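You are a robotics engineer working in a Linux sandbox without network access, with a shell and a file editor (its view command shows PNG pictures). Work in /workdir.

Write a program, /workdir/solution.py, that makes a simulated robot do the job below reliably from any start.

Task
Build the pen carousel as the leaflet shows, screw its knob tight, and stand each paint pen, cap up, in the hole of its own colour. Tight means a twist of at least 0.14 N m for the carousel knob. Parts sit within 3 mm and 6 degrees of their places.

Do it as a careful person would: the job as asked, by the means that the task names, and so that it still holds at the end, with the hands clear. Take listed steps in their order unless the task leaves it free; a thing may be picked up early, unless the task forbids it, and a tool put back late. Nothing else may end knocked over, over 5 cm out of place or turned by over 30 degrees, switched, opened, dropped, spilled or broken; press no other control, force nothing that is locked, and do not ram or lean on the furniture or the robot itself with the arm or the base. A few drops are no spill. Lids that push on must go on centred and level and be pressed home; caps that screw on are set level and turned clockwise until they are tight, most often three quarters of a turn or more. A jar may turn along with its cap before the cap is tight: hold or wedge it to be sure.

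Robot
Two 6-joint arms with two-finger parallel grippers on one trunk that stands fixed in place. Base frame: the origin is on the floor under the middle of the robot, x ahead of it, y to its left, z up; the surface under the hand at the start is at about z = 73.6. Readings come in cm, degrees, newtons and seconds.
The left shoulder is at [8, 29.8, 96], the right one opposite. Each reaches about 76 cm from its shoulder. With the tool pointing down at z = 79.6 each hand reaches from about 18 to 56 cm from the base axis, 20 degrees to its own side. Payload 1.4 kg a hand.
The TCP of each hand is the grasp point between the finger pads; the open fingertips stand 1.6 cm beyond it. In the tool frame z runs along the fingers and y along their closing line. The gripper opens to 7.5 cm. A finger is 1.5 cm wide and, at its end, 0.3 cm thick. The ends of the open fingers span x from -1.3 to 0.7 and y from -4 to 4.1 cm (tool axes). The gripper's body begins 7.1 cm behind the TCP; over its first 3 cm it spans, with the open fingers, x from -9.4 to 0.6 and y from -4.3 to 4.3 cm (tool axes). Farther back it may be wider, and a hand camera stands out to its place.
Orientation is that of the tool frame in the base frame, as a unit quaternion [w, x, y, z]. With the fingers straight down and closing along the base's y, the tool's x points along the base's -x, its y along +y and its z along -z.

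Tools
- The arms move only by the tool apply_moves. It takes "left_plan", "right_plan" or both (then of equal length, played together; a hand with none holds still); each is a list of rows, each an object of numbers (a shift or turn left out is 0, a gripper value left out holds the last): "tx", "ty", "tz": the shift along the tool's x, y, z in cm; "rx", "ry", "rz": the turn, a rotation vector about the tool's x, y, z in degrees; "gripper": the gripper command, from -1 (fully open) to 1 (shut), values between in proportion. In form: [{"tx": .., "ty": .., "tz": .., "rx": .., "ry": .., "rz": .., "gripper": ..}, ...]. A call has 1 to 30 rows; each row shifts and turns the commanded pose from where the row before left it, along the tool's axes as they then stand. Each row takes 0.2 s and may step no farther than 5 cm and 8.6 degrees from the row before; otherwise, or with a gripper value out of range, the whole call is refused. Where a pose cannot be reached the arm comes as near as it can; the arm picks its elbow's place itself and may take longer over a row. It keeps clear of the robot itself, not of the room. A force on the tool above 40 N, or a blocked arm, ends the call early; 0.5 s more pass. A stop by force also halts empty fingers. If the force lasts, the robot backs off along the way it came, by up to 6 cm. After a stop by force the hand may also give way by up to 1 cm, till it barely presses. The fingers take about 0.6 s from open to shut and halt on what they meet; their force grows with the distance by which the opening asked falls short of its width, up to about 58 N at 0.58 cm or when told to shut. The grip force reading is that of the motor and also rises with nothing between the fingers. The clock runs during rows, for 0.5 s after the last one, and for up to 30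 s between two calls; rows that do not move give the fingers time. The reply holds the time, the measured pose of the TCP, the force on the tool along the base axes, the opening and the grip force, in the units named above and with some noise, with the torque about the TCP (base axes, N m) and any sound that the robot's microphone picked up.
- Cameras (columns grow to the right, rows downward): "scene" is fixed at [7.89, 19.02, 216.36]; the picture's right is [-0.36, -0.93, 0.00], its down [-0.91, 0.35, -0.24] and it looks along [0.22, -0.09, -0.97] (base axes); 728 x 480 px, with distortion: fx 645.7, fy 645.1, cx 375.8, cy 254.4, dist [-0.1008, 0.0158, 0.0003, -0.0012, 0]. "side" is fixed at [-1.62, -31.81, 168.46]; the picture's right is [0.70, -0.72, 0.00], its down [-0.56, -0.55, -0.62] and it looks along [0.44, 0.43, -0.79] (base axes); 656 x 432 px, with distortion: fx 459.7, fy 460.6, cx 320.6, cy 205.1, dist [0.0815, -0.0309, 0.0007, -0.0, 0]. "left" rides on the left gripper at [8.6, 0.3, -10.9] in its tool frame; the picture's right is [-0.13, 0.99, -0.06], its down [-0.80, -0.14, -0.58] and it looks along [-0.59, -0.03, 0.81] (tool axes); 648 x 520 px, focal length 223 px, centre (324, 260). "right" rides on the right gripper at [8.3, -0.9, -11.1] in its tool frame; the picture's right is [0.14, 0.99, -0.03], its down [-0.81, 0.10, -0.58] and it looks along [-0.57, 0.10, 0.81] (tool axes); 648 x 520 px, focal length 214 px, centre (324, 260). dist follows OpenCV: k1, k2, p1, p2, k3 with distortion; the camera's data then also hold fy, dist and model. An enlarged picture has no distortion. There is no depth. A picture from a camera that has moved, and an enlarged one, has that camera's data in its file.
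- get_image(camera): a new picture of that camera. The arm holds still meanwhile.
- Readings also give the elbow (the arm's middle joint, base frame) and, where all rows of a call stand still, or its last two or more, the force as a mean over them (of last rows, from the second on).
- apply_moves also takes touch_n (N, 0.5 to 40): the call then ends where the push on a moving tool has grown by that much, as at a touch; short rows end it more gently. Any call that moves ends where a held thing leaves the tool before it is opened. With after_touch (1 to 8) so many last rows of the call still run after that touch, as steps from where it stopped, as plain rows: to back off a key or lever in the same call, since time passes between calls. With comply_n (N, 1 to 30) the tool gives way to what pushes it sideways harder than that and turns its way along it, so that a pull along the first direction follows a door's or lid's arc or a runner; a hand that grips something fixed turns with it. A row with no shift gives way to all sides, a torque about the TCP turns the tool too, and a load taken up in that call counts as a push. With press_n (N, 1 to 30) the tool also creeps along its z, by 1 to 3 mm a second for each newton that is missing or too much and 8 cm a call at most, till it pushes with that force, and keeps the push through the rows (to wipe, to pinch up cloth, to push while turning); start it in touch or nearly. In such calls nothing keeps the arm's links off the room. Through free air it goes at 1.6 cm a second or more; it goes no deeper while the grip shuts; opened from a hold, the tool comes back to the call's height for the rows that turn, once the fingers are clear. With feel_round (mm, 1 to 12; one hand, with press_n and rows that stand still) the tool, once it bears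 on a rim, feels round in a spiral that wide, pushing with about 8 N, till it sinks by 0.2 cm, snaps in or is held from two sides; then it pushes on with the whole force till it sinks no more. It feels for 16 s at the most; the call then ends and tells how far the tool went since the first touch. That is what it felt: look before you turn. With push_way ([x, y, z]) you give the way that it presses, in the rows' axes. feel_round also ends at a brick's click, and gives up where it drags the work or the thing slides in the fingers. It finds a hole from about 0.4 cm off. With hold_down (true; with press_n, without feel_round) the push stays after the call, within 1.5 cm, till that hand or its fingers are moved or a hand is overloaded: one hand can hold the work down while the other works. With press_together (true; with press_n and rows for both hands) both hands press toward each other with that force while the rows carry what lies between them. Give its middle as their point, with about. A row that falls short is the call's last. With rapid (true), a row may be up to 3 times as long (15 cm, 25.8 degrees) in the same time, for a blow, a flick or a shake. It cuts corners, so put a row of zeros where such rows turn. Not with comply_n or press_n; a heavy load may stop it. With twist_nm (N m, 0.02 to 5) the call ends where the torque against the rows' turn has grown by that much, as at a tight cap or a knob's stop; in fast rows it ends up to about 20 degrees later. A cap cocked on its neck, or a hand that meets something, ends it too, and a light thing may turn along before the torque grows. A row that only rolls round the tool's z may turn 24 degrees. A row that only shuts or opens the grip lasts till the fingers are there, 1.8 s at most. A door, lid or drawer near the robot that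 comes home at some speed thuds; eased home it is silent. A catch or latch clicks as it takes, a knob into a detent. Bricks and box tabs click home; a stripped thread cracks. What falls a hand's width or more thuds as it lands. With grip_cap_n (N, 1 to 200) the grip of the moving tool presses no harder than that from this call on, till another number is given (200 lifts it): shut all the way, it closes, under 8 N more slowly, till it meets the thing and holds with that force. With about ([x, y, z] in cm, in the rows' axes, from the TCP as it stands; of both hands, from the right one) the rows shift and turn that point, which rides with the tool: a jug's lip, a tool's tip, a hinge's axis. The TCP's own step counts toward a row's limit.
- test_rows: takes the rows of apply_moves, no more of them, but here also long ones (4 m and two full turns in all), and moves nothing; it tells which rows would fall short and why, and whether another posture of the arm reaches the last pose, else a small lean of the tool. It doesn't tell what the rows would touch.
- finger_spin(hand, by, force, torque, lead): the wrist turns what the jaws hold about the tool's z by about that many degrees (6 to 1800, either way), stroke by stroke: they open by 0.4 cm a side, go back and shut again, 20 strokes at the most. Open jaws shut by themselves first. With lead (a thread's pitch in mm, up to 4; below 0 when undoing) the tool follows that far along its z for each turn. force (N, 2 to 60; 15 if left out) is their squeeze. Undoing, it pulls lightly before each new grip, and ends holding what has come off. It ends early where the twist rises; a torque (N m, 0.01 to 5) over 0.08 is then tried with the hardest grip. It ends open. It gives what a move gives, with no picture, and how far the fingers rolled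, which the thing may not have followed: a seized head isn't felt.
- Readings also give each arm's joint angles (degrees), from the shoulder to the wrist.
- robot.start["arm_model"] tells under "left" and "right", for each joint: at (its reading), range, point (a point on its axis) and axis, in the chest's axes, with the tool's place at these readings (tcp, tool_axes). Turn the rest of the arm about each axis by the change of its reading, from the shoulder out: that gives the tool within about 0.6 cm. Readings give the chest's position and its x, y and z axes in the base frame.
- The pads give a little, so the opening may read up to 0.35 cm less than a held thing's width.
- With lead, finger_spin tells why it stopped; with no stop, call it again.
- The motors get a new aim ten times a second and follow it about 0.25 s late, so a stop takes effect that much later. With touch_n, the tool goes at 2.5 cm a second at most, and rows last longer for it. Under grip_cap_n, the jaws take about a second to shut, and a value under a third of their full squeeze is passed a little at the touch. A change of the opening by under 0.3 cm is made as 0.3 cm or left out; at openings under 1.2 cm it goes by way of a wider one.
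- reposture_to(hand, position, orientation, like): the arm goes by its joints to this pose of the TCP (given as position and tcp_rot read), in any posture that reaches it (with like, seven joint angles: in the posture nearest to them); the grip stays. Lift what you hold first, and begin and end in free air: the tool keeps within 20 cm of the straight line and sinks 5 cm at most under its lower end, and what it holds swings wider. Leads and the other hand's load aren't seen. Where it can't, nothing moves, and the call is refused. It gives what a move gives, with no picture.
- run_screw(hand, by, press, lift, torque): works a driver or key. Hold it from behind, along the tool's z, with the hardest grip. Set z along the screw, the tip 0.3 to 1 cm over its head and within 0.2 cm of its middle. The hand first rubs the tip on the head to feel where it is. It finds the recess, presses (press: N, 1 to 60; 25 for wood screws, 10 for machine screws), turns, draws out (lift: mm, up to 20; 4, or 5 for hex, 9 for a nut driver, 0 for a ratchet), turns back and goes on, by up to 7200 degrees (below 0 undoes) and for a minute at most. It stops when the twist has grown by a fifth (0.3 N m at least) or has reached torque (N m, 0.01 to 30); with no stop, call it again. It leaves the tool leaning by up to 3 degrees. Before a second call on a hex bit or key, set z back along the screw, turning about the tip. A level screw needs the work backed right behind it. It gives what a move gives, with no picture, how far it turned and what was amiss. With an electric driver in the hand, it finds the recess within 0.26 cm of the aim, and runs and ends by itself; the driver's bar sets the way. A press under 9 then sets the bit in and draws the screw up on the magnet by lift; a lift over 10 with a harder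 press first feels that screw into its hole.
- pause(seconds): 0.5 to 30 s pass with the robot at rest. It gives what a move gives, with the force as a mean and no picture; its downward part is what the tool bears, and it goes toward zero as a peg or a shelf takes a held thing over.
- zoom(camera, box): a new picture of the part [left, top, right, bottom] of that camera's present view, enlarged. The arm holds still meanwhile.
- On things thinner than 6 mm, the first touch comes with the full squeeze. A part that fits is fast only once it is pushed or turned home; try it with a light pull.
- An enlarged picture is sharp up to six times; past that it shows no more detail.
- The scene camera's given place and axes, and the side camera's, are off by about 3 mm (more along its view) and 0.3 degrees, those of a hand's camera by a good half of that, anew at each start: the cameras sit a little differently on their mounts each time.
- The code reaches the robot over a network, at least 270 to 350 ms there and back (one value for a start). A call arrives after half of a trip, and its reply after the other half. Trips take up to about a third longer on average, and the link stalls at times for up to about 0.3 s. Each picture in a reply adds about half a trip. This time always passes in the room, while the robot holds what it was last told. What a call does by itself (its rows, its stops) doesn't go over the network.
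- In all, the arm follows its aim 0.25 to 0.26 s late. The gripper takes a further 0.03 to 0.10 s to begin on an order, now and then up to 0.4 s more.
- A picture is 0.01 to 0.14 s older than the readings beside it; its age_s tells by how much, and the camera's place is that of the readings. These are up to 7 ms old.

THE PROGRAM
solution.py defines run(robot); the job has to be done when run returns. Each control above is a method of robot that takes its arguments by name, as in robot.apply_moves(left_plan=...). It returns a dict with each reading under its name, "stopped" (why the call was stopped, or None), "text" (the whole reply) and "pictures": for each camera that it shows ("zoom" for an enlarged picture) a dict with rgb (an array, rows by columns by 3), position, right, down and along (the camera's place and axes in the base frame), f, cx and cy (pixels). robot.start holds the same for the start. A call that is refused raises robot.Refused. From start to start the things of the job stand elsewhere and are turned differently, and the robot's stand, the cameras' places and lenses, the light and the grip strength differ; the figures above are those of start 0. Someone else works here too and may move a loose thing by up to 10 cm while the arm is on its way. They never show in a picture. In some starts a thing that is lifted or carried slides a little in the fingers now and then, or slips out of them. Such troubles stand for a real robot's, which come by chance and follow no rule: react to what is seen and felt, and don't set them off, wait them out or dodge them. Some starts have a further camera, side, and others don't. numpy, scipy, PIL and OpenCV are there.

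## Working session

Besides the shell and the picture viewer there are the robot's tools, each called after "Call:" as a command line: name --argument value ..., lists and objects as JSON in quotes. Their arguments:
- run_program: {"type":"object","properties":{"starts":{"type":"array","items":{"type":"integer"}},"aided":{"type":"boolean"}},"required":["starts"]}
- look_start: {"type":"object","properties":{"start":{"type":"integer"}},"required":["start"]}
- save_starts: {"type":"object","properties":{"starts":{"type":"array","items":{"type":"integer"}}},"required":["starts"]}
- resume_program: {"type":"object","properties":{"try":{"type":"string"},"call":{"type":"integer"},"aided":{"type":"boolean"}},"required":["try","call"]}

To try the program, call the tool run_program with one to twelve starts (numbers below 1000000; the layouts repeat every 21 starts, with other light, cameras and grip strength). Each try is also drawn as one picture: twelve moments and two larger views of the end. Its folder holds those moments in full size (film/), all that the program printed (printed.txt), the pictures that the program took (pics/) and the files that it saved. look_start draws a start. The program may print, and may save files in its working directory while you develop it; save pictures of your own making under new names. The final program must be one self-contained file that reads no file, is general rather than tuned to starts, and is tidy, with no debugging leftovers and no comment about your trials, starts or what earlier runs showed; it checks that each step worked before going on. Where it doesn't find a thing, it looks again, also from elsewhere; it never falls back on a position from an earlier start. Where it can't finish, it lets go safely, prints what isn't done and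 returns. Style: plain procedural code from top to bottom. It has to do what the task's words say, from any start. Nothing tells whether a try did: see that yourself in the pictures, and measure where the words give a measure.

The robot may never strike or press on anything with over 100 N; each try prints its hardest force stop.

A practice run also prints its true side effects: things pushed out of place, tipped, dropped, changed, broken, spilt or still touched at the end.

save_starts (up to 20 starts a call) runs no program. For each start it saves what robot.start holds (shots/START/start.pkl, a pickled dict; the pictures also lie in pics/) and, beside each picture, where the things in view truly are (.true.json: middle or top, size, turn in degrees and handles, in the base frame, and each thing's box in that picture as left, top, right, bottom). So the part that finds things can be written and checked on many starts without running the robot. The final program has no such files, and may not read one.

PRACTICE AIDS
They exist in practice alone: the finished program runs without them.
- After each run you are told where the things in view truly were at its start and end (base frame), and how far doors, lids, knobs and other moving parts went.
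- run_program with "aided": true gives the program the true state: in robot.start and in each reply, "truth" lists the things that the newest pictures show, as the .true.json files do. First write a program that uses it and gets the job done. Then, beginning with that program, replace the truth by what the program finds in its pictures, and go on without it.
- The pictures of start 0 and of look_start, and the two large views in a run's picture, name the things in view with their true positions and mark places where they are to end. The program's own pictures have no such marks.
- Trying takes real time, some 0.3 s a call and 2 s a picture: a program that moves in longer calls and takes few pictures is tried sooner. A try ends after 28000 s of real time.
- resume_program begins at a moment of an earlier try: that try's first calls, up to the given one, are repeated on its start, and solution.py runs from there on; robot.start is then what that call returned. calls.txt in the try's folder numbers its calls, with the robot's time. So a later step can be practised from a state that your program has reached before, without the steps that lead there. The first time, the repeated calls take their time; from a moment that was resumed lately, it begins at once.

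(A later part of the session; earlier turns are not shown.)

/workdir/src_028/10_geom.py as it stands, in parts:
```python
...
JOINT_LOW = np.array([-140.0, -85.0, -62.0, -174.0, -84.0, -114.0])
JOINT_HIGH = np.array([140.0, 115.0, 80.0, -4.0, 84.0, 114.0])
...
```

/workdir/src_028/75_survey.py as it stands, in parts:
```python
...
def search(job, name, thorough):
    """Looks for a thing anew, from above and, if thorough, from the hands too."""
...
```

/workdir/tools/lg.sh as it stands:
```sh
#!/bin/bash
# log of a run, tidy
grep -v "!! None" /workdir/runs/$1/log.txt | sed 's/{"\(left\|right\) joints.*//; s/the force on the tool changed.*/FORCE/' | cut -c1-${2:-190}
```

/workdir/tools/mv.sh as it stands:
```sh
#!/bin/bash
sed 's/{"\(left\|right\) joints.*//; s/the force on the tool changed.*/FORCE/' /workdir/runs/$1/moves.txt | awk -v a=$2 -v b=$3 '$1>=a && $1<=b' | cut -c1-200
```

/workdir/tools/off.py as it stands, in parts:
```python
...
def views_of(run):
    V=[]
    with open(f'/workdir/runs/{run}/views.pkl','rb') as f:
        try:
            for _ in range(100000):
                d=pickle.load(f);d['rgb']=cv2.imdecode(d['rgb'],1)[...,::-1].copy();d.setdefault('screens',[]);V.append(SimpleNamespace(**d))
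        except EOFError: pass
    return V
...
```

```bash
cd /workdir; tools/lg.sh 029_start87 200; tools/mv.sh 029_start87 248 270 | cut -c1-200; cat src/75_survey.py
```

```text
[245 v-1] BRING short spacer home_sites
[245 v-1]  plan ('right', 45, 11.0, 0.1, 'base', array([45.7 , 19.91, 79.41]))
[249 v1]   sighted short spacer r [0.74 0.75] moved [-0.18 -0.02  0.  ] [-0.36  0.82 -0.  ] truth d[-0.31  0.16 -0.3 ] tilt 0
[253 v1]   !! stopped in row 2 (right hand): FORCE
[261 v2]   grip [0.78 0.77 0.75 0.78] [9.2 8.8 8.7 9.2] moved [-0.03 -0.16 -0.01] [1.02 0.24 0.9 ] gap 1.97 truth d[ 0.04 -0.03 -0.22] tilt 2
[263 v3]   grip [0.78 0.77 0.77 0.78] [18.4 18.5 18.8 18.8] moved [-0.   -0.01  0.  ] [1.41 0.05 1.06] gap 1.97 truth d[-0.06  0.06 -0.33] tilt 2
[268 v3]   STUCK 4 [-0.4   0.69 14.8 ]
[271 v4]   grip [0.78 0.78 0.78 0.79] [9.6 9.4 9.  9.5] moved [-0.01 -0.   -0.01] [1.19 0.07 1.37] gap 1.97 truth d[-0.05  0.12 -0.29] tilt 2
[273 v5]   grip [0.77 0.78 0.76 0.76] [17.3 16.1 17.8 16.3] moved [-0.   -0.01  0.  ] [0.49 0.14 0.55] gap 1.97 truth d[-0.11  0.19 -0.22] tilt 2
[276 v5]   STUCK 3 [-0.7   0.96 15.67]
[279 v6]   grip [0.78 0.78 0.78 0.78] [9.2 9.2 9.1 8.6] moved [-0. -0.  0.] [-0.08 -0.21  0.01] gap 1.97 truth d[-0.13  0.16 -0.37] tilt 3
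[281 v7]   grip [0.77 0.77 0.75 0.77] [17.2 16.7 17.4 16.4] moved [ 0.01  0.01 -0.01] [ 1.12 -0.    0.53] gap 1.97 truth d[-0.09  0.11 -0.37] tilt 2
[285 v7]   STUCK 4 [-0.29  0.81 16.04]
[288 v8]   grip [0.77 0.76 0.76 0.77] [9.1 9.3 9.  9.5] moved [-0.01 -0.01 -0.  ] [ 0.76 -0.05  0.89] gap 1.97 truth d[-0.07  0.1  -0.35] tilt 2
[290 v9]   grip [0.77 0.77 0.76 0.77] [18.8 18.  18.2 18.1] moved [ 0.01  0.01 -0.  ] [1.28 0.01 0.9 ] gap 1.97 truth d[-0.12  0.18 -0.29] tilt 1
[293 v9]   STUCK 3 [-0.9   0.73 15.32]
[296 v10]   grip [0.77 0.77 0.75 0.78] [8.4 8.7 8.3 8.4] moved [-0.01 -0.    0.  ] [-0.4  -0.07  0.3 ] gap 1.97 truth d[-0.05  0.09 -0.27] tilt 2
[298 v11]   grip [0.77 0.77 0.76 0.77] [17.9 18.  18.2 18.2] moved [-0.  0. -0.] [0.12 0.24 0.5 ] gap 1.97 truth d[-0.03  0.13 -0.24] tilt 2
[300 v11]   STUCK 2 [-0.1   0.96 14.8 ]
[303 v12]   grip [0.78 0.78 0.77 0.79] [9.5 9.  9.1 9.3] moved [-0.01 -0.01  0.  ] [ 0.17 -0.18  0.6 ] gap 1.97 truth d[-0.18  0.07 -0.19] tilt 2
[306 v12]   STUCK 1 [0.68 0.51 1.15]
[309 v13]   grip [0.73 0.75 0.7  0.76] [9.1 9.1 9.  9.2] moved [0.01 0.   0.  ] [ 1.45 -0.21  1.  ] gap 1.97 truth d[-0.38  0.25 -0.25] tilt 2
[312 v13]   lowered 1 [ 0.14  0.09 -0.05]
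[315 v14]   sighted short spacer r [0.78] moved [ 0.12  0.19 -0.12] [0.06 0.57 0.32] truth d[-0.3   0.23 -0.24] tilt 0
[315 v14]  plan ('left', 45, 0.0, 3.0, 'base', array([45.7 , 19.91, 79.41]))
[322 v16]   sighted short spacer l [0.78 0.75] moved [ 0.15 -0.14 -0.09] [-0.57 -1.58  0.01] truth d[-0.15  0.09 -0.33] tilt 0
[330 v17]   grip [0.7 0.7 0.7 0.7] [8.1 8.5 8.2 8.1] moved [-0.09  0.03 -0.14] [-1.    1.51 -0.53] gap 2.05 truth d[-0.08  0.11 -0.27] tilt 2
[332 v18]   grip [0.7  0.68 0.69 0.69] [16.3 16.6 16.3 16. ] moved [-0.03  0.    0.  ] [1.42 0.19 0.75] gap 2.05 truth d[-0.08  0.11 -0.3 ] tilt 0
[338 v18]   lowered 4 [ 0.21 -0.02  0.03]
[341 v19]   sighted short spacer l [0.82] moved [ 0.15 -0.01 -0.17] [-0.3  -1.03  0.  ] truth d[-0.15  0.1  -0.31] tilt 0
[341 v19] done short spacer tries 2 cpu 10.96 wall 863.4 MB 134
248 r 4  [53.22, -22.64, 78.5] lag [ 0.11 -0.48  4.89] F [-1.9, 0.0, 0.7] M [0.02, 0.02, -0.01] gap 2.97 0.1   
250 r 1 {'touch_n': 6} [52.98, -22.57, 77.65] lag [ 0.31 -0.4   0.54] F [-0.1, 0.2, -0.1] M [0.0, 0.0, 0.0] gap 2.97 0.0   
251 r 2 {'touch_n': 6} [53.03, -22.8, 76.99] lag [ 0.1  -0.17  0.32] F [0.0, -0.1, -0.4] M [0.0, 0.01, -0.02] gap 2.97 0.1 [-0.09  0.17 -0.02]  
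252 r 4 {'touch_n': 6} [53.32, -22.95, 75.89] lag [-0.08 -0.35  0.91] F [0.3, 0.2, 1.3] M [0.0, 0.03, 0.0] gap 2.97 0.1 [0.17 0.21 0.98]  
253 r 2 {'touch_n': 6} [53.94, -22.9, 76.04] lag [-0.6  -0.69 -0.91] F [0.3, 1.2, 0.9] M [-0.01, -0.02, 0.03] gap 2.97 0.0 [0.78 0.26 1.13] stopped in row 2 (right hand): FORCE
254 r 1  [53.58, -22.97, 77.58] lag [-0.24 -0.62 -2.45] F [1.0, 0.3, -0.7] M [0.0, -0.02, 0.01] gap 2.97 0.0   
255 r 1 {'touch_n': 6} [53.55, -22.72, 77.8] lag [-0.2  -0.87 -0.66] F [1.8, -0.3, -0.3] M [0.03, 0.02, 0.01] gap 2.97 0.0   
256 r 2 {'touch_n': 6} [53.17, -22.86, 77.32] lag [-0.02 -0.3  -0.02] F [0.1, -0.1, -0.1] M [0.0, 0.07, -0.04] gap 2.97 0.1 [0.04 0.11 0.31]  
257 r 4 {'touch_n': 6} [53.38, -22.93, 75.91] lag [-0.56 -0.44  0.77] F [-1.0, 0.7, 0.7] M [-0.01, 0.03, -0.03] gap 2.97 0.1 [0.23 0.17 1.  ]  
258 r 2 {'grip_cap_n': 20} [53.53, -22.9, 75.92] lag [-0.73 -0.66 -1.17] F [-0.13, 0.07, 0.69] M [0.0, -0.02, -0.07] gap 1.97 16.1   
259 r 5  [53.02, -22.84, 79.2] lag [-0.22 -0.72 -4.45] F [3.0, 0.6, -0.7] M [0.0, 0.01, -0.03] gap 1.97 16.4   
260 r 29  [45.4, 19.51, 97.49] lag [  7.41 -43.06 -18.74] F [-0.8, -1.24, -0.24] M [0.02, -0.02, -0.04] gap 1.97 16.0   
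262 r 2 {'touch_n': 6} [45.5, 19.61, 96.4] lag [ 0.23 -0.24 -0.14] F [3.5, 3.1, 0.7] M [-0.02, -0.03, 0.0] gap 1.97 16.3   
264 r 4 {'touch_n': 6} [45.72, 19.56, 95.36] lag [ 0.1  -0.04  0.3 ] F [2.1, 3.3, -0.1] M [-0.02, -0.02, 0.01] gap 1.97 15.5 [0.01 0.14 0.86]  
265 r 25  [45.6, 19.59, 95.94] lag [ 0.37 -0.2  -1.83] F [-3.0, -3.9, -1.1] M [0.05, -0.01, -0.01] gap 1.97 16.2 [-0.16  0.34 12.57]  
266 r 25  [45.48, 19.72, 96.85] lag [ 0.24 -0.16 -2.09] F [1.6, 3.0, 0.5] M [-0.02, 0.02, 0.0] gap 1.97 15.7 [-0.    0.36 13.5 ]  
267 r 25  [45.31, 19.75, 97.34] lag [ 0.29 -0.16 -2.  ] F [-2.6, -3.2, -0.6] M [0.05, -0.03, -0.02] gap 1.97 17.1 [-0.11  0.43 14.01]  
268 r 25  [44.95, 19.96, 98.11] lag [ 0.52 -0.24 -1.86] F [-0.9, -2.1, -0.3] M [-0.01, 0.04, -0.01] gap 1.97 16.1 [-0.4   0.69 14.8 ]  
269 r 2  [45.1, 19.83, 99.98] lag [ 0.21 -0.08 -3.24] F [1.5, 2.9, 0.7] M [-0.01, 0.01, 0.02] gap 1.97 15.8   
270 r 6  [45.45, 19.79, 97.76] lag [-0.14 -0.06  0.98] F [-1.05, -1.86, -0.81] M [-0.03, 0.01, -0.05] gap 1.97 16.7   


# ---------------------------------------------------------------- looking round

# Viewpoints of a hand: behind the carousel's base, to the hand's own side, above the mat, lean, and yaw to that side.
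VIEWPOINTS = [(-19, 30, 23, 10, 0), (-7, 32, 27, 35, 30), (-2, 24, 22, 40, -25), (-15, 18, 26, 20, -40),
              (-3, 14, 23, 25, 10), (-21, 10, 22, 5, 25), (-11, 6, 28, 45, -10), (-2, 2, 22, 35, 35),
              (-14, -2, 22, 20, 0), (-5, 0, 25, 45, -30), (18, 0, 23, 35, -45), (18, 0, 23, 35, 45),
              (-19, 16, 22, 35, 45), (-11, 26, 22, 15, -15)]


def parked(hand):
    return tool_pose(shoulder(hand) + 24 * heading(85 * SIDE[hand]) + 6 * UP, 85 * SIDE[hand], 15)


def holding(job, load):
    return gap(job, load.hand) > 0.65 * width_of(job, load.name)


def travel(job, hand, goal, opening=None, load=None):
    """Takes a hand to a pose on a way that keeps clear of all things; tells whether it arrived."""
    for _ in range(3):
        way = route(job, hand, aim_of(job, hand), goal, opening or gap(job, hand), load)
        if way is None or load and not holding(job, load):
            break
        if glide(job, hand, way, opening=opening):
            return True
    return False


def park(job, hand):
    """Takes an empty hand out of the way, backing it off first where it is hemmed in; tells whether it got there."""
    for _ in range(4):
        if norm((aim_of(job, hand) - parked(hand))[:3, 3]) < 6 or travel(job, hand, parked(hand)):
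            return True
        nudge(job, hand, -3 * aim_of(job, hand)[:3, 2], touch_n=6)
    return False


def swing_to(job, hand, goal):
    """Takes an empty hand to a pose by its joints, high above the table."""
    return glide(job, hand, joint_path(job, hand, aim_of(job, hand), goal)[1:], opening=WIDE_OPEN)


def whole_view(job):
    return take_view(job, "scene", (0, 0, *job.lenses["scene"]["rgb"].shape[1::-1]))


def overviews(job):
    """Enlarged views from the scene camera that cover the mat and the table round it."""
    middles = [(x, y, 0) for x in (-14, 10) for y in (-36, -12, 12, 36)] + [(26, 0, 0)]
    return [look_at(job, "scene", middle, 18.5) for middle in apply(job.base, middles)]


def tour(job, offset):
    """Plain views from both hands at all viewpoints, shifted by an offset, and some enlarged ones of the base."""
    plain, enlarged = [], []
    for hand, side in SIDE.items():
        for i, (x, y, z, lean, yaw) in enumerate(VIEWPOINTS):
            point = apply(job.base, np.add([x, side * y, z], offset))
            azimuth = bearing_of(point - shoulder(hand))
            points = point - np.outer(sorted(range(-12, 45), key=abs), heading(azimuth))
            poses = tool_pose(points, azimuth + side * yaw, lean)
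            poses = poses[np.isfinite(strain(job, hand, poses))]
            if len(poses) and swing_to(job, hand, poses[0]):
                plain.append(take_view(job, hand))
                if i in (3, 8):
                    enlarged.append(look_at(job, hand, apply(job.base, 7 * UP), 11))
        swing_to(job, hand, parked(hand))
    return plain, enlarged


def survey(job):
    """Calibrates the arms and cameras and finds the base, the mat, the pens and the parts; tells whether it could."""
    for hand in SIDE:
        swing_to(job, hand, parked(hand))
    for offset in ((0, 0, 0), (-3, 2, 2), (2, -2, 3)):
        whole = whole_view(job)
        if not find_base(job, [whole]):
            continue
        find_mat(job, [whole])
        above = overviews(job)
        plain, enlarged = tour(job, offset)
        if calibrate(job, above + plain, enlarged + [whole]) and measure_base(job, above + plain + enlarged):
            find_mat(job, above)
            balance(job, above + plain + [whole])
            job.ground = whole.ground
            find_pens(job, above + plain)
        if job.racks:
            find_parts(job, list(SEATS), above + plain + [whole])
            return True
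    return False


def screens_for(job, name):
    """The things that may hide a thing, as shapes with their sized poses."""
    return [(SHAPES[other], sized(pose, job.scale)) for other, pose in things(job, name)]


def close_view(job, camera, name, pose):
    return look_at(job, camera, middle_of(job, name, pose), size_of(job, name) + 1.3)


def sighted(job, name, guesses, views, spread):
    """The pose near a guess at which the views, or the last one with more leeway, show a thing; else None."""
    views = [altered(view, screens=screens_for(job, name)) for view in views]
    pose, to_beat = None, 0.22 if name == "colour wheel" else 0.33
    for some, leeway, handicap in ((views, 0, 0), (views[-1:], 0.3, 0.05)):
        fit = locate(SHAPES[name], guesses, job.scale, some, np.maximum(spread, [leeway] * 3 + [0] * 4))
        if fit.found[-1] - handicap > to_beat:
            pose, to_beat = fit.pose, fit.found[-1]
        if to_beat > 0.45:
            break
    return pose


def follow_base(job, views):
    """Sees from above whether the bare base has been moved, and shifts its frame along."""
    rough = altered(job)
    if find_base(rough, views):
        guess = job.base @ shift(apply(inv(job.base), rough.base[:3, 3]) * [1, 1, 0])
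        near = nearest_views(views, guess[:3, 3], 9, 2) or views
        pose = sighted(job, "base", [guess], near, [0.3, 0.3, 0, 0, 0, 0, 0])
        if pose is not None and norm((pose - job.base)[:2, 3]) > 0.5:
            x, y, _ = apply(inv(job.base), pose[:3, 3])
            job.base, job.mat_edges = job.base @ shift([x, y, 0]), job.mat_edges - [x, y, -x, -y]


def search(job, name, thorough):
    """Looks for a thing anew, from above and, if thorough, from the hands too."""
    if all(park(job, hand) for hand in SIDE):
        views = overviews(job) + [whole_view(job)]
        if name == "thrust bearing":
            follow_base(job, views)
        if thorough:
            views += tour(job, [*RANDOM.uniform(-3, 3, 2), 3])[0]
        balance(job, views)
        if name in PENS:
            find_pen(job, name, views)
        else:
            find_parts(job, [part for part in SEATS if part not in job.poses], views)


def note_wheel(job, pose):
    """Turns the wheel and its pens about the spindle to match a pose seen; gives that motion."""
    wheel = job.poses["colour wheel"]
    motion = to_pose(to_six(spun_like(wheel, pose) @ inv(wheel)))
    for name in ["colour wheel"] + PENS:
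        if name in job.poses and upright(job.poses[name]) and norm((job.poses[name] - wheel)[:2, 3]) < 7:
            job.poses[name] = motion @ job.poses[name]
    return motion


def follow_wheel(job):
    """Sees from above, by its holes and their colours, how the wheel is turned; gives its motion since last seen."""
    wheel = job.poses["colour wheel"]
    view = altered(close_view(job, "scene", "colour wheel", wheel), ground=job.ground)
    pose = sighted(job, "colour wheel", wheel @ turn("z", [0, -10, 10]), [view], [0.15, 0.15, 0.05, 0, 0, 3, 0])
    if pose is None:
        return None
    poses = pose @ turn("z", np.arange(0, 360, 30))
    patches = job.scale * (HOLES + 1.06 * heading(np.arange(0, 360, 30))[:, None])
    misses = [np.fmin(norm(tints(view, apply(pose, patches)) - PEN_TINTS), 0.8).mean() for pose in poses]
    return note_wheel(job, poses[np.argmin(misses) if min(misses) < misses[0] - 0.12 else 0])
```

```bash
cd /workdir; tools/mv.sh 029_start87 270 312 | cut -c1-170; cd tools; export OPENBLAS_NUM_THREADS=1; python3 - <<'E'
from off import *
V=views_of('029_start87')
for v in V[:8]: print(v.tag, v.joints if hasattr(v,'joints') else vars(v).keys())
print(JOINT_LOW, JOINT_HIGH)
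E
sed -n '/def arm_pose/,$p' ../src/10_geom.py
```

```text
270 r 6  [45.45, 19.79, 97.76] lag [-0.14 -0.06  0.98] F [-1.05, -1.86, -0.81] M [-0.03, 0.01, -0.05] gap 1.97 16.7   
272 r 2 {'touch_n': 6} [45.86, 19.46, 96.91] lag [ 0.05 -0.06 -0.65] F [-2.2, -2.3, -0.7] M [0.03, -0.03, -0.04] gap 1.97 16.2   
274 r 25  [45.53, 19.64, 97.56] lag [ 0.5  -0.28 -1.89] F [2.0, 2.5, 0.9] M [-0.02, -0.01, 0.01] gap 1.97 16.1 [-0.18  0.46 14.18]  
275 r 25  [45.12, 19.87, 98.16] lag [ 0.74 -0.41 -1.85] F [-3.8, -3.4, -1.8] M [0.0, -0.03, -0.03] gap 1.97 16.6 [-0.33  0.59 14.8 ]  
276 r 25  [44.68, 20.17, 99.01] lag [ 0.85 -0.53 -2.05] F [2.0, 3.5, 1.3] M [-0.01, 0.02, 0.03] gap 1.97 16.6 [-0.7   0.96 15.67]  
277 r 2  [44.7, 19.94, 101.05] lag [ 0.42 -0.07 -3.49] F [-1.1, -0.5, -0.4] M [0.0, 0.02, 0.03] gap 1.97 16.1   
278 r 6  [45.56, 19.66, 97.55] lag [-0.44  0.19  2.01] F [-1.14, -1.64, -0.92] M [-0.01, 0.02, -0.02] gap 1.97 16.1   
280 r 2 {'touch_n': 6} [45.54, 19.74, 96.9] lag [ 0.32 -0.31 -0.64] F [-2.5, -3.6, -1.1] M [0.06, -0.05, -0.02] gap 1.97 16.5   
282 r 25  [45.38, 19.67, 97.29] lag [ 0.65 -0.31 -1.63] F [-0.2, 0.2, 0.6] M [-0.02, -0.02, 0.02] gap 1.97 15.9 [-0.18  0.69 13.9 ]  
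283 r 25  [45.26, 19.7, 98.03] lag [ 0.28  0.04 -1.73] F [2.2, 2.1, 0.6] M [-0.02, 0.04, -0.01] gap 1.97 16.0 [-0.02  0.62 14.67]  
284 r 25  [45.13, 19.69, 98.49] lag [ 0.25 -0.02 -1.8 ] F [2.7, 2.3, 1.0] M [0.01, 0.0, -0.04] gap 1.97 16.0 [-0.08  0.66 15.15]  
285 r 25  [44.86, 19.78, 99.35] lag [ 0.4  -0.08 -1.92] F [1.9, 1.5, 0.0] M [0.0, 0.04, -0.06] gap 1.97 16.4 [-0.29  0.81 16.04]  
286 r 2  [44.7, 19.75, 101.21] lag [ 0.43 -0.06 -3.32] F [-2.5, -2.5, -1.1] M [0.02, 0.01, 0.02] gap 1.97 16.2   
287 r 6  [45.33, 19.73, 97.72] lag [-0.18 -0.06  2.17] F [-1.63, -2.09, -0.8] M [0.03, 0.0, -0.02] gap 1.97 16.5   
289 r 2 {'touch_n': 6} [45.57, 19.7, 96.8] lag [ 0.16 -0.17 -0.53] F [3.0, 2.7, 1.2] M [0.03, 0.03, 0.0] gap 1.97 16.9   
291 r 25  [45.37, 19.91, 97.27] lag [ 0.67 -0.55 -1.6 ] F [0.2, 0.2, 0.1] M [0.03, 0.01, -0.01] gap 1.97 16.1 [-0.55  0.48 13.88]  
292 r 25  [45.11, 19.99, 97.83] lag [ 0.46 -0.29 -1.63] F [-0.3, -1.1, 0.1] M [0.05, 0.02, -0.03] gap 1.97 16.2 [-0.54  0.44 14.46]  
293 r 25  [44.69, 20.21, 98.67] lag [ 0.68 -0.3  -2.  ] F [1.8, 2.3, 0.2] M [-0.02, 0.02, -0.01] gap 1.97 16.2 [-0.9   0.73 15.32]  
294 r 2  [44.72, 20.03, 100.72] lag [ 0.39 -0.04 -3.49] F [-1.9, -2.1, -0.4] M [0.0, -0.03, 0.04] gap 1.97 16.0   
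295 r 6  [45.47, 19.75, 97.78] lag [-0.35  0.22  1.45] F [-1.69, -2.0, -0.69] M [0.0, 0.03, 0.03] gap 1.97 16.4   
297 r 2 {'touch_n': 6} [45.66, 19.6, 96.66] lag [ 0.12 -0.1  -0.38] F [2.6, 2.5, 0.9] M [-0.03, 0.03, 0.01] gap 1.97 15.9   
299 r 25  [45.47, 19.65, 97.39] lag [ 0.45 -0.18 -1.72] F [-1.5, -2.5, -1.0] M [-0.01, -0.03, 0.01] gap 1.97 15.8 [ 0.02  0.81 13.99]  
300 r 25  [45.08, 19.9, 98.18] lag [ 0.58 -0.3  -2.13] F [2.3, 1.5, 0.8] M [-0.02, 0.03, 0.04] gap 1.97 16.1 [-0.1   0.96 14.8 ]  
301 r 2  [45.13, 19.74, 100.14] lag [ 0.34 -0.09 -3.35] F [-2.8, -3.5, -1.8] M [0.03, 0.01, -0.02] gap 1.97 16.5   
302 r 15  [38.21, 8.21, 84.92] lag [ 7.27 11.42 13.88] F [-1.8, -0.9, 1.0] M [-0.02, -0.01, 0.02] gap 1.97 16.2   
304 r 6 {'touch_n': 6} [38.27, 8.3, 79.95] lag [-0.19 -0.5   3.8 ] F [0.0, 1.0, -0.3] M [-0.03, 0.02, 0.02] gap 1.97 16.7   
305 r 4 {'touch_n': 6} [38.31, 7.85, 78.34] lag [-0.17 -0.06  0.67] F [0.6, 0.5, -0.5] M [0.0, 0.03, -0.02] gap 1.97 16.4 [0.25 0.11 0.49]  
306 r 25  [38.5, 8.33, 78.59] lag [-0.51 -0.99 -1.26] F [1.2, 2.1, -1.3] M [-0.05, 0.04, -0.03] gap 1.97 16.4 [0.52 0.64 1.15]  
307 r 1  [38.34, 8.09, 80.24] lag [-0.03 -0.24 -2.5 ] F [0.3, -0.4, -1.2] M [0.03, -0.03, -0.01] gap 1.97 16.7   
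308 r 11  [33.55, -6.68, 80.9] lag [ 4.77 14.53 -1.16] F [0.2, 0.6, -0.4] M [0.01, 0.0, -0.01] gap 1.97 16.3   
310 r 3 {'touch_n': 6} [33.71, -6.81, 79.32] lag [-0.37 -0.27  0.89] F [-0.9, 1.2, 0.1] M [0.0, -0.01, 0.02] gap 1.97 16.5   
311 r 3 {'touch_n': 6} [33.46, -6.95, 78.06] lag [-0.02 -0.24  0.75] F [0.7, -1.1, -0.3] M [0.0, 0.01, 0.03] gap 1.97 16.5 [0.11 0.28 0.4 ]  
312 r 2 {'touch_n': 5} [33.49, -7.13, 77.21] lag [-0.32 -0.4   0.27] F [-1.0, -0.6, -0.1] M [0.02, 0.01, -0.02] gap 1.97 15.9 [ 0.14  0.08 -0.05]  
247 [ -0.63  37.04   5.92 -68.67  38.73  50.32]
249 [ -0.4   42.65   8.88 -77.47  38.68  50.16]
261 [ 51.51  54.8  -53.89 -49.56  -1.52  -1.95]
263 [ 51.76  54.39 -50.41 -52.47  -1.69  -1.91]
271 [ 51.1   55.58 -55.3  -49.2    1.17   0.12]
273 [ 50.87  54.79 -52.43 -51.47   1.3    0.57]
279 [ 50.85  54.71 -53.24 -50.68   3.02   2.24]
281 [ 50.66  55.29 -53.45 -50.62   3.31   2.47]
[-140.  -85.  -62. -174.  -84. -114.] [140. 115.  80.  -4.  84. 114.]
def arm_pose(hand, joints):
    a = np.moveaxis(np.asarray(joints, float), -1, 0)
    return (shift(shoulder(hand)) @ turn("z", a[0]) @ shift([2, 0, 0]) @ turn("y", a[1]) @ shift([0, 0, 26.4])
            @ turn("y", a[2]) @ shift([24.5, 0, 6]) @ turn("y", a[3]) @ shift([0, 0, -7.4])
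            @ turn("x", a[4]) @ turn("z", a[5]) @ shift([-4.4, 0, -16.63]) @ TOOL_DOWN)


def arm_joints(hand, pose):
    """The joint angles for a tool pose; where it is out of reach, those of the arm stretched toward it."""
    wrist = pose[..., :3, :] @ [-4.4, 0, -16.63, 1] - shoulder(hand)
    waist = bearing_of(wrist)
    m = turn("z", -waist) @ pose @ TOOL_DOWN
    pitch = np.arctan2(m[..., 0, 2], m[..., 2, 2])
    side = -np.arcsin(np.clip(m[..., 1, 2], -1, 1))
    roll = np.arctan2(m[..., 1, 0], m[..., 1, 1])
    out, up = norm(wrist[..., :2]) - 2 + 7.4 * np.sin(pitch), wrist[..., 2] + 7.4 * np.cos(pitch)
    upper, fore, span = 26.4, np.hypot(24.5, 6), np.hypot(out, up)
    elbow = np.arccos(np.clip((span ** 2 - upper ** 2 - fore ** 2) / (2 * upper * fore), -1, 1)) - np.arctan2(24.5, 6)
    lift = np.arctan2(out, up) - np.arccos(np.clip((span ** 2 + upper ** 2 - fore ** 2) / (2 * span * upper), -1, 1))
    return np.stack([waist, *np.degrees([lift, elbow, pitch - lift - elbow, side, roll])], -1)


def joint_room(hand, pose):
    """How many degrees the joint nearest to its limit has left at a pose; negative where out of reach."""
    joints = arm_joints(hand, pose)
    return np.minimum(joints - JOINT_LOW, JOINT_HIGH - joints).min(-1)


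# How far an arm's errors spread: shift and turn of its base, the joints' offsets, their gains, the sag of three joints,
# the waist's play, and shift and turn of the tool.
ERROR_SPREAD = np.r_[0.5, 0.4, 0.5, 0.4, 0.8, 0.8, 0.8, 0.5, 0.5, 3, 2, 2, [0.15] * 6, [0.25] * 3, 0.04, [0.3] * 6]


def true_pose(hand, errors, joints, play):
    """Where the tool truly is at these joint readings; play (-1 to 1) tells which way the waist last turned."""
    joints = np.asarray(joints, float)
    upper, fore, wrist = np.radians(np.moveaxis(np.cumsum(joints[..., 1:4], -1), -1, 0))
    on_wrist = -12 * np.sin(wrist)
    on_elbow = on_wrist + 34 * np.cos(fore) + 8 * np.sin(fore)
    load = np.stack([on_elbow / 50 + np.sin(upper), on_elbow / 50, on_wrist / 12], -1)
    bent = joints * ([1, 1, 1, 1, 0.992, 1] + errors[12:18] / 50) + errors[6:12]
    bent[..., 1:4] += (errors[18:21] + [0.3, 0.1, 0.3]) * load
    bent[..., 0] -= (errors[21] + 0.1) * play
    # The base's error makes up for the wrist's offset. It acts through the joints, so it fades as the arm stretches.
    base = about(shoulder(hand), to_pose(np.r_[errors[0] + 0.42 * errors[9], errors[1:6]] / 1000))
    change = 1000 * (arm_joints(hand, base @ arm_pose(hand, joints)) - joints)
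    bent += change / np.maximum(abs(change).max(-1, keepdims=True) / 8, 1)
    return arm_pose(hand, bent) @ to_pose(errors[22:])
```

```bash
cd /workdir; cat > tools/t82.py <<'E'
import re,sys,glob,numpy as np
np.set_printoptions(precision=2,suppress=True,linewidth=200)
def parse(f):
    out=[]
    for l in open(f):
        a=re.findall(r"\[([^\]]*)\]",l); p=l.split()
        v=lambda s: np.array([float(x) for x in s.replace(',',' ').split()])
        out.append(dict(c=int(p[0]),h=p[1],n=int(p[2]),pos=v(a[0]),lag=v(a[1]),l=l,stop='stopped' in l))
    for h in 'lr':
        S=[o for o in out if o['h']==h]
        for a,b in zip(S,S[1:]): a['cmd']=b['pos']+b['lag']; a['up']=a['pos'][2]-a['cmd'][2]; a['dz']=a['cmd'][2]-(a['pos']+a['lag'])[2]
        for a in S: a['r']=np.hypot(a['pos'][0]-8,a['pos'][1]-(29.8 if h=='l' else -29.8))
    return [o for o in out if 'cmd' in o]
if __name__=='__main__':
  for f in sorted(glob.glob('/workdir/runs/02[3478]_*/moves.txt')):
    M=parse(f); s=f.split('/')[-2]
    for h in 'lr':
        F=[o for o in M if o['h']==h and o['dz']<-2 and '{' not in o['l'] and not o['stop'] and o['n']!=25]
        u=np.array([o['up'] for o in F]); r=np.array([o['r'] for o in F]); c=np.array([o['c'] for o in F])
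        s+=f"  {h} up {np.percentile(u,[50,90,100])} per50 {np.percentile(u/r*50,[50,90,100])}"
    print(s, 'wig', sum(o['n']==25 and '{' not in o['l'] and o['l'].count('[')>4 for o in M))
E
python3 tools/t82.py
```

```text
023_start64  l up [ 5.24  9.85 18.51] per50 [ 7.7  12.13 38.18]  r up [ 5.34  9.36 12.45] per50 [ 6.14 10.25 25.38] wig 3
023_start65  l up [ 5.51 10.09 17.75] per50 [10.67 17.27 37.37]  r up [3.82 5.7  6.18] per50 [5.21 6.61 7.88] wig 2
023_start66  l up [ 5.52 10.21 16.16] per50 [ 8.51 15.07 33.64]  r up [ 5.78 10.84 15.47] per50 [ 7.2  14.11 21.34] wig 3
023_start69  l up [ 5.32  9.41 15.3 ] per50 [ 7.88 11.77 30.16]  r up [ 5.03  9.36 15.78] per50 [ 6.42 10.88 33.48] wig 1
023_start70  l up [ 5.22  9.42 14.23] per50 [ 8.12 14.13 26.84]  r up [ 5.41  9.57 13.86] per50 [ 6.97 16.23 31.54] wig 0
023_start74  l up [ 5.34 10.21 14.28] per50 [ 8.22 13.71 29.25]  r up [ 5.25 10.3  16.87] per50 [ 6.14 12.01 36.93] wig 0
023_start75  l up [ 5.51  9.44 14.19] per50 [ 8.05 13.21 30.81]  r up [ 5.24  9.22 16.47] per50 [ 8.07 17.29 34.03] wig 1
023_start76  l up [ 5.5   9.33 10.5 ] per50 [ 7.6  11.09 21.49]  r up [ 4.92  8.94 18.7 ] per50 [ 7.32 11.48 38.16] wig 2
023_start78  l up [ 5.49 10.01 14.14] per50 [ 6.37 11.5  29.09]  r up [ 5.24 10.33 15.28] per50 [ 8.02 14.27 34.93] wig 2
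023_start80  l up [ 5.28  9.35 11.46] per50 [ 7.36 12.5  20.35]  r up [ 5.26 15.12 18.81] per50 [ 7.29 23.67 41.14] wig 0
024_start63  l up [ 5.42  9.62 16.97] per50 [ 7.9  12.95 35.85]  r up [ 5.18  9.91 17.02] per50 [ 8.51 14.45 42.44] wig 0
024_start67  l up [5.62 7.63 8.71] per50 [ 6.58  8.44 17.56]  r up [ 4.9  10.41 13.01] per50 [ 6.4  13.88 23.91] wig 0
024_start68  l up [ 5.68 10.05 16.64] per50 [ 7.18 10.64 33.91]  r up [ 5.21 10.22 18.16] per50 [ 7.56 12.2  36.15] wig 2
024_start71  l up [ 5.3   9.55 15.87] per50 [ 7.68 11.76 32.6 ]  r up [5.54 9.41 9.6 ] per50 [ 8.18 12.49 14.21] wig 1
024_start72  l up [ 5.39 10.44 16.38] per50 [ 7.9 12.2 35. ]  r up [ 5.44 10.79 16.51] per50 [ 8.59 17.85 41.94] wig 2
024_start73  l up [ 5.59  9.45 18.42] per50 [ 7.96 13.66 39.04]  r up [ 4.95  9.31 16.11] per50 [ 6.9  13.54 29.69] wig 1
024_start77  l up [ 5.39 10.13 15.81] per50 [ 7.28 10.21 32.27]  r up [ 5.01  9.49 13.34] per50 [ 8.25 14.08 20.24] wig 1
024_start79  l up [ 5.35 10.39 17.87] per50 [ 6.91 15.96 37.1 ]  r up [3.36 6.31 6.99] per50 [5.33 6.28 6.42] wig 2
024_start81  l up [ 4.96  9.58 16.6 ] per50 [ 7.53 11.84 39.97]  r up [ 5.38  9.63 16.66] per50 [ 8.24 11.77 34.47] wig 0
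024_start82  l up [ 5.41  9.98 16.03] per50 [ 7.2  13.48 33.24]  r up [ 5.26  9.64 15.44] per50 [ 7.98 11.18 40.9 ] wig 0
024_start97  l up [5.52 8.95 9.22] per50 [ 8.11 10.34 15.63]  r up [ 5.39  9.56 14.53] per50 [ 8.09 12.45 31.2 ] wig 0
027_start100  l up [0.17 0.41 0.46] per50 [0.24 0.46 0.61]  r up [-0.02  0.08  0.09] per50 [-0.02  0.08  0.09] wig 0
027_start102  l up [0.27 0.61 0.68] per50 [0.33 0.6  0.64]  r up [0.24 0.38 0.41] per50 [0.29 0.54 0.65] wig 1
027_start118  l up [0.18 0.43 0.47] per50 [0.24 0.37 0.49]  r up [0.22 0.41 0.5 ] per50 [0.27 0.54 0.57] wig 1
027_start85  l up [0.14 0.23 0.54] per50 [0.18 0.3  1.02]  r up [0.12 0.28 0.6 ] per50 [0.15 0.27 0.5 ] wig 2
027_start86  l up [0.15 0.38 0.53] per50 [0.31 0.51 0.85]  r up [0.02 0.14 0.22] per50 [0.02 0.14 0.22] wig 0
027_start88  l up [0.28 0.5  0.78] per50 [0.26 0.58 0.73]  r up [0.08 0.28 0.35] per50 [0.09 0.31 0.35] wig 4
027_start91  l up [0.09 0.26 0.32] per50 [0.13 0.33 0.38]  r up [0.15 0.23 0.32] per50 [0.15 0.27 0.47] wig 0
027_start94  l up [0.17 0.55 0.66] per50 [0.18 0.7  0.75]  r up [0.02 0.22 0.25] per50 [0.02 0.23 0.5 ] wig 0
027_start95  l up [0.07 0.3  0.46] per50 [0.09 0.43 0.59]  r up [0.26 0.5  0.73] per50 [0.28 0.67 1.6 ] wig 1
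027_start96  l up [0.1  0.3  0.43] per50 [0.11 0.32 0.45]  r up [0.09 0.28 0.38] per50 [0.15 0.34 0.4 ] wig 0
028_start101  l up [0.07 0.18 0.36] per50 [0.09 0.22 0.39]  r up [0.07 0.31 0.35] per50 [0.12 0.39 0.49] wig 0
028_start103  l up [0.22 0.35 0.43] per50 [0.27 0.38 0.44]  r up [0.13 0.21 0.26] per50 [0.17 0.25 0.37] wig 0
028_start115  l up [0.22 0.47 0.72] per50 [0.24 0.48 0.69]  r up [0.07 0.21 0.25] per50 [0.08 0.23 0.53] wig 0
028_start123  l up [0.2  0.45 0.57] per50 [0.26 0.51 0.63]  r up [0.11 0.28 0.51] per50 [0.16 0.36 0.43] wig 0
028_start87  l up [0.03 0.26 0.37] per50 [0.05 0.3  0.37]  r up [0.12 0.35 0.42] per50 [0.12 0.37 0.41] wig 2
028_start89  l up [0.23 0.44 0.46] per50 [0.25 0.41 0.46]  r up [0.22 0.45 0.57] per50 [0.24 0.62 0.83] wig 3
028_start90  l up [0.2  0.35 0.43] per50 [0.3  0.48 0.67]  r up [-0.04  0.13  0.3 ] per50 [-0.07  0.13  0.25] wig 1
028_start92  l up [0.08 0.24 0.68] per50 [0.11 0.31 0.53]  r up [0.05 0.24 0.35] per50 [0.06 0.31 0.49] wig 0
028_start93  l up [0.14 0.32 0.45] per50 [0.2  0.28 0.37]  r up [0.19 0.37 0.48] per50 [0.22 0.45 0.46] wig 0
028_start98  l up [0.19 0.45 0.5 ] per50 [0.28 0.48 0.82]  r up [-0.03  0.16  0.35] per50 [-0.04  0.25  0.39] wig 0
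028_start99  l up [0.18 0.3  0.42] per50 [0.16 0.28 0.34]  r up [0.12 0.31 0.36] per50 [0.18 0.32 0.37] wig 0
```

```bash
cd /workdir; grep -h "stopped in row" runs/029_start87/log.txt | cut -c1-600; cat runs/02[3478]_*/log.txt | grep -h "stopped in row" | sed 's/^.*hand): //; s/[0-9.-]\+/N/g' | cut -c1-330 | sort | uniq -c | sort -rn | head
```

```text
[253 v1]   !! stopped in row 2 (right hand): the force on the tool changed by as much as was asked; the commanded pose now lies on the row's line, as far along as the tool got {'stopped in row 2 (right hand)': "the force on the tool changed by as much as was asked; the commanded pose now lies on the row's line, as far along as the tool got"}
     29 the torque grew by the amount asked; the commanded pose is now the measured one {'stopped in row N (left hand)': 'the torque grew by the amount asked; the commanded pose is now the measured one'}
     24 the force on the tool changed by as much as was asked; the commanded pose now lies on the row's line, as far along as the tool got {'stopped in row N (left hand)': "the force on the tool changed by as much as was asked; the commanded pose now lies on the row's line, as far along as the tool got"}
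     20 the force on the tool changed by as much as was asked; the commanded pose now lies on the row's line, as far along as the tool got {'stopped in row N (right hand)': "the force on the tool changed by as much as was asked; the commanded pose now lies on the row's line, as far along as the tool got"}
      6 the torque grew by the amount asked; the commanded pose is now the measured one {'stopped in row N (right hand)': 'the torque grew by the amount asked; the commanded pose is now the measured one'}
      3 the held thing left the tool; the commanded pose is now the measured one {'stopped in row N (left hand)': 'the held thing left the tool; the commanded pose is now the measured one'}
      2 the held thing left the tool; the commanded pose is now the measured one {'stopped in row N (right hand)': 'the held thing left the tool; the commanded pose is now the measured one'}
      1 the held thing left the tool; the commanded pose is now the measured one {'heard': 'thud', 'stopped in row N (right hand)': 'the held thing left the tool; the commanded pose is now the measured one'}
```

```bash
cd /workdir/tools; grep -n "job.command\[hand\] =" ../src_024/20_motion.py; sed -n '/^def send/,/^def joint_path/p' ../src_024/20_motion.py | head -30; cat > t83.py <<'E'
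from t82 import *
for f in sorted(glob.glob('/workdir/runs/0[12]*/moves.txt')):
    try: M=parse(f)
    except Exception as e: continue
    run=f.split('/')[-2]; new=int(run[:3])>=25
    for h in 'lr':
        S=[o for o in M if o['h']==h]
        for i,o in enumerate(S):
            if "row's line" in o['l']:
                start=o['pos']+o['lag'] if new else S[i-1]['pos']+S[i-1]['lag']
                behind=(o['pos']-start)[2]
                if behind>-0.2:
                    up=lambda T:[round(float(a['up'] if new else -a['lag'][2]),2) for a in T if a['r']<26 and abs(a['pos'][1])>50]
                    print(run,o['c'],re.search(r'row \d+',o['l']).group(),'of',o['n'],'behind',o['pos']-start,'parked up before',up(S[:i])[-4:],'after',up(S[i:])[:4])
E
python3 t83.py
```

```text
58:            job.command[hand] = job.command[hand] @ to_pose(change)
62:            job.command[hand] = before
66:            job.command[hand] = read_pose(job.reply, hand)
def send(job, hand, readings, opening=None, give=2.5, **options):
    """Runs a hand through a list of commanded poses; tells whether it got to within `give` of the end."""
    for first in range(0, len(readings), 30):
        rows, before = [], job.command[hand]
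        for pose in readings[first:first + 30]:
            change = np.round(to_six(inv(job.command[hand]) @ pose) * ROW_GRAIN) / ROW_GRAIN
            rows.append(dict(zip(("tx", "ty", "tz", "rx", "ry", "rz"), change.tolist())))
            if opening is not None:
                rows[-1]["gripper"] = float(np.clip(1 - 2 * opening / WIDE_OPEN, -1, 1))
            job.command[hand] = job.command[hand] @ to_pose(change)
        try:
            take_readings(job, job.robot.apply_moves(**{hand + "_plan": rows}, **options))
        except job.robot.Refused:
            job.command[hand] = before
            return False
        lag = to_six(inv(job.command[hand]) @ read_pose(job.reply, hand))
        if job.reply["stopped"] or max(norm(lag[:3]), norm(lag[3:]) / 5) > give:
            job.command[hand] = read_pose(job.reply, hand)
            return False
    return True


def in_steps(poses, step):
    """The way through some poses, without the first, in straight steps of at most that length."""
    steps = []
    for start, end in zip(poses, poses[1:]):
        change = to_six(inv(start) @ end)
        count = int(max(norm(change[:3]) / step, norm(change[3:]) / min(8, 6 * step))) + 1
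        steps += [start @ to_pose(change * (i + 1) / count) for i in range(count)]
    return np.array(steps)
016_start0 103 row 5 of 5 behind [-0.15  0.17 -0.07] parked up before [-0.1, 0.02] after []
020_start42 867 row 5 of 5 behind [ 0.9  -0.2   0.68] parked up before [0.21, 0.34, 0.26, 0.27] after [0.1]
020_start50 538 row 4 of 5 behind [ 0.01 -0.12  0.12] parked up before [-0.07, -0.23, -0.05, 0.13] after []
020_start50 581 row 5 of 5 behind [ 0.06 -0.31  0.11] parked up before [-0.07, -0.23, -0.05, 0.13] after []
020_start50 716 row 5 of 5 behind [1.57 0.3  0.51] parked up before [-0.14, 0.2, -0.0, 0.4] after []
020_start50 779 row 5 of 5 behind [ 0.84 -0.17 -0.13] parked up before [-0.14, 0.2, -0.0, 0.4] after []
024_start79 112 row 2 of 5 behind [-0.05  0.   -0.1 ] parked up before [-0.03, 0.04] after [0.15, -0.25, -0.28]
027_start88 169 row 3 of 3 behind [ 0.01 -0.15  0.49] parked up before [-0.05, -0.01] after []
027_start88 171 row 3 of 3 behind [ 0.08 -0.02  0.26] parked up before [-0.05, -0.01] after []
027_start94 83 row 1 of 1 behind [ 0.32 -0.2   0.26] parked up before [-0.07, -0.21] after [0.11, 0.25, 0.49, 0.55]
027_start94 646 row 5 of 5 behind [1.05 0.58 0.59] parked up before [0.25, 0.49, 0.55, 0.61] after [-1.44, -1.37]
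028_start89 94 row 4 of 10 behind [-0.13  0.39  0.21] parked up before [-0.13, -0.12] after [-0.1, -0.2, 0.03, 0.07]
029_start87 253 row 2 of 2 behind [0.6  0.69 0.91] parked up before [] after []
```

```bash
cd /workdir/tools; python3 - <<'E'
from t82 import *
for run,a,b in (('027_start94',638,690),('027_start88',164,182)):
    print(run)
    for o in parse(f'/workdir/runs/{run}/moves.txt'):
        if a<=o['c']<=b: print(o['c'],o['h'],o['n'],'T' if 'touch' in o['l'] else ' ',o['pos'],'off',o['pos']-o['cmd'],'dz',round(o['dz'],2),re.sub(r'.*stopped in (row \d+).*?: (.{25}).*',r'\1 \2',o['l'].strip())[:40] if o['stop'] else '')
E
```

```text
027_start94
638 l 22   [ 56.15  49.17 100.47] off [ 0.11  0.11 -0.39] dz 6.0 
640 l 12 T [56.69 49.27 90.06] off [-0.08  0.13  0.1 ] dz -10.9 
642 l 3 T [56.73 48.98 89.1 ] off [-0.22  0.2   0.1 ] dz -0.96 
643 l 1 T [56.81 48.76 88.82] off [-0.33  0.07  0.02] dz -0.2 
644 l 1 T [56.95 48.8  88.8 ] off [-0.35  0.01  0.01] dz -0.01 
645 l 3 T [57.3  49.03 88.46] off [-0.03  0.25  0.57] dz -0.9 
646 l 5 T [58.38 49.36 88.48] off [1.05 0.58 0.59] dz 0.0 row 5 "the force on the tool ch
647 l 2   [57.75 49.21 89.76] off [ 0.53  0.42 -0.14] dz 2.01 
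648 l 23   [ 49.74  11.49 103.79] off [ 0.33  0.08 -1.04] dz 14.93 
650 l 11 T [50.81 11.59 94.22] off [ 0.49  0.29 -0.61] dz -10.0 
651 l 2 T [50.23 11.33 93.39] off [ 0.51  0.41 -1.16] dz -0.28 
652 l 1 T [50.15 11.12 93.35] off [ 0.53  0.47 -1.2 ] dz 0.0 
654 l 2 T [49.81 10.65 93.45] off [ 0.59  0.33 -1.1 ] dz 0.0 
655 l 1 T [49.61 10.77 93.39] off [ 0.54  0.32 -1.16] dz 0.0 
656 l 1   [49.65 10.81 93.29] off [ 0.57  0.33 -1.01] dz -0.25 
657 l 1   [49.59 10.82 93.05] off [ 0.52  0.3  -1.  ] dz -0.25 
658 l 1   [49.62 10.84 92.95] off [ 0.52  0.3  -0.85] dz -0.25 
659 l 1   [49.64 10.9  92.73] off [ 0.53  0.33 -0.82] dz -0.25 
660 l 1   [49.56 10.93 92.51] off [ 0.43  0.33 -0.79] dz -0.25 
661 l 3 T [49.65 10.92 91.54] off [ 0.49  0.34 -0.85] dz -0.91 
662 l 5 T [49.73 10.95 89.81] off [ 0.52  0.42 -0.75] dz -1.83 
663 l 3 T [49.79 10.9  88.87] off [ 0.55  0.39 -0.73] dz -0.96 
664 l 2   [49.78 10.89 88.85] off [ 0.54  0.38 -0.75] dz 0.0 
665 l 3   [49.48 10.93 93.47] off [ 0.5   0.31 -1.21] dz 5.08 
667 l 6   [50.04 11.34 96.31] off [ 0.53  0.3  -1.15] dz 2.78 
669 l 4   [50.38 11.2  91.67] off [ 0.54  0.2  -0.52] dz -5.27 
671 l 1 T [50.56 11.35 90.78] off [ 0.77  0.33 -0.57] dz -0.84 
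672 l 4 T [50.1  11.1  89.26] off [ 0.85  0.34 -0.56] dz -1.53 
673 l 1 T [49.94 11.09 88.81] off [ 0.83  0.51 -0.67] dz -0.34 
674 l 1 T [49.89 10.95 88.75] off [ 0.77  0.55 -0.73] dz 0.0 
675 l 2   [49.9  10.88 88.64] off [ 0.78  0.48 -0.84] dz 0.0 
676 l 6   [49.62 10.85 92.33] off [ 0.71  0.36 -1.22] dz 4.07 
678 l 10   [ 50.25  16.76 103.24] off [ 0.27  0.1  -1.05] dz 10.74 
680 l 11 T [50.94 17.06 94.06] off [ 0.49  0.3  -0.5 ] dz -9.73 
681 l 2 T [50.4  16.74 93.11] off [ 0.55  0.49 -1.06] dz -0.39 
682 l 1 T [50.2  16.28 93.15] off [ 0.58  0.38 -1.02] dz 0.0 
684 l 1 T [50.18 16.23 93.04] off [ 0.66  0.33 -1.02] dz -0.11 
685 l 1 T [50.12 16.27 93.09] off [ 0.7   0.28 -0.97] dz 0.0 
686 l 1 T [50.14 16.37 93.03] off [ 0.77  0.3  -1.  ] dz -0.03 
687 l 1   [50.13 16.35 92.88] off [ 0.8   0.26 -0.9 ] dz -0.25 
688 l 1   [50.11 16.35 92.84] off [ 0.83  0.2  -0.69] dz -0.25 
689 l 1   [50.08 16.34 92.79] off [ 0.85  0.13 -0.49] dz -0.25 
690 l 1   [50.1  16.36 92.73] off [ 0.93  0.08 -0.3 ] dz -0.25 
027_start88
164 l 3 T [51.78  9.05 93.6 ] off [-0.59  0.19  0.02] dz -0.81 row 3 "the force on the tool ch
165 l 25   [51.31  9.21 92.71] off [-0.47  0.16 -0.29] dz -0.58 
166 l 3 T [51.33  9.14 92.26] off [-0.44  0.11  0.16] dz -0.9 
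167 l 5 T [51.45  9.17 91.81] off [-0.32  0.14 -0.01] dz -0.28 row 5 "the force on the tool ch
168 l 25   [51.45  9.11 91.68] off [-0.01 -0.06  0.47] dz -0.61 
169 l 3 T [51.47  9.02 91.7 ] off [ 0.01 -0.15  0.49] dz -0.0 row 3 "the force on the tool ch
170 l 25   [51.52  8.98 91.49] off [ 0.05 -0.04  0.39] dz -0.11 
171 l 3 T [51.55  9.   91.36] off [ 0.08 -0.02  0.26] dz 0.0 row 3 "the force on the tool ch
172 l 25   [51.61  9.   90.56] off [ 0.06  0.   -0.2 ] dz -0.34 
173 l 3 T [51.59  8.94 90.26] off [ 0.04 -0.05  0.4 ] dz -0.9 
174 l 5 T [51.58  8.91 88.39] off [ 0.03 -0.06  0.34] dz -1.81 
175 l 9 T [51.65  8.98 85.03] off [0.11 0.05 0.28] dz -3.3 
176 l 2   [51.62  8.85 85.09] off [ 0.08 -0.08  0.34] dz 0.0 
177 l 3   [51.4   8.99 89.64] off [-0.09  0.   -0.15] dz 5.04 
179 l 16   [36.02 -8.23 87.74] off [ 0.28 -0.12  0.55] dz -2.6 
181 l 4   [35.89 -8.43 82.45] off [ 0.13 -0.22  0.5 ] dz -5.24 
```

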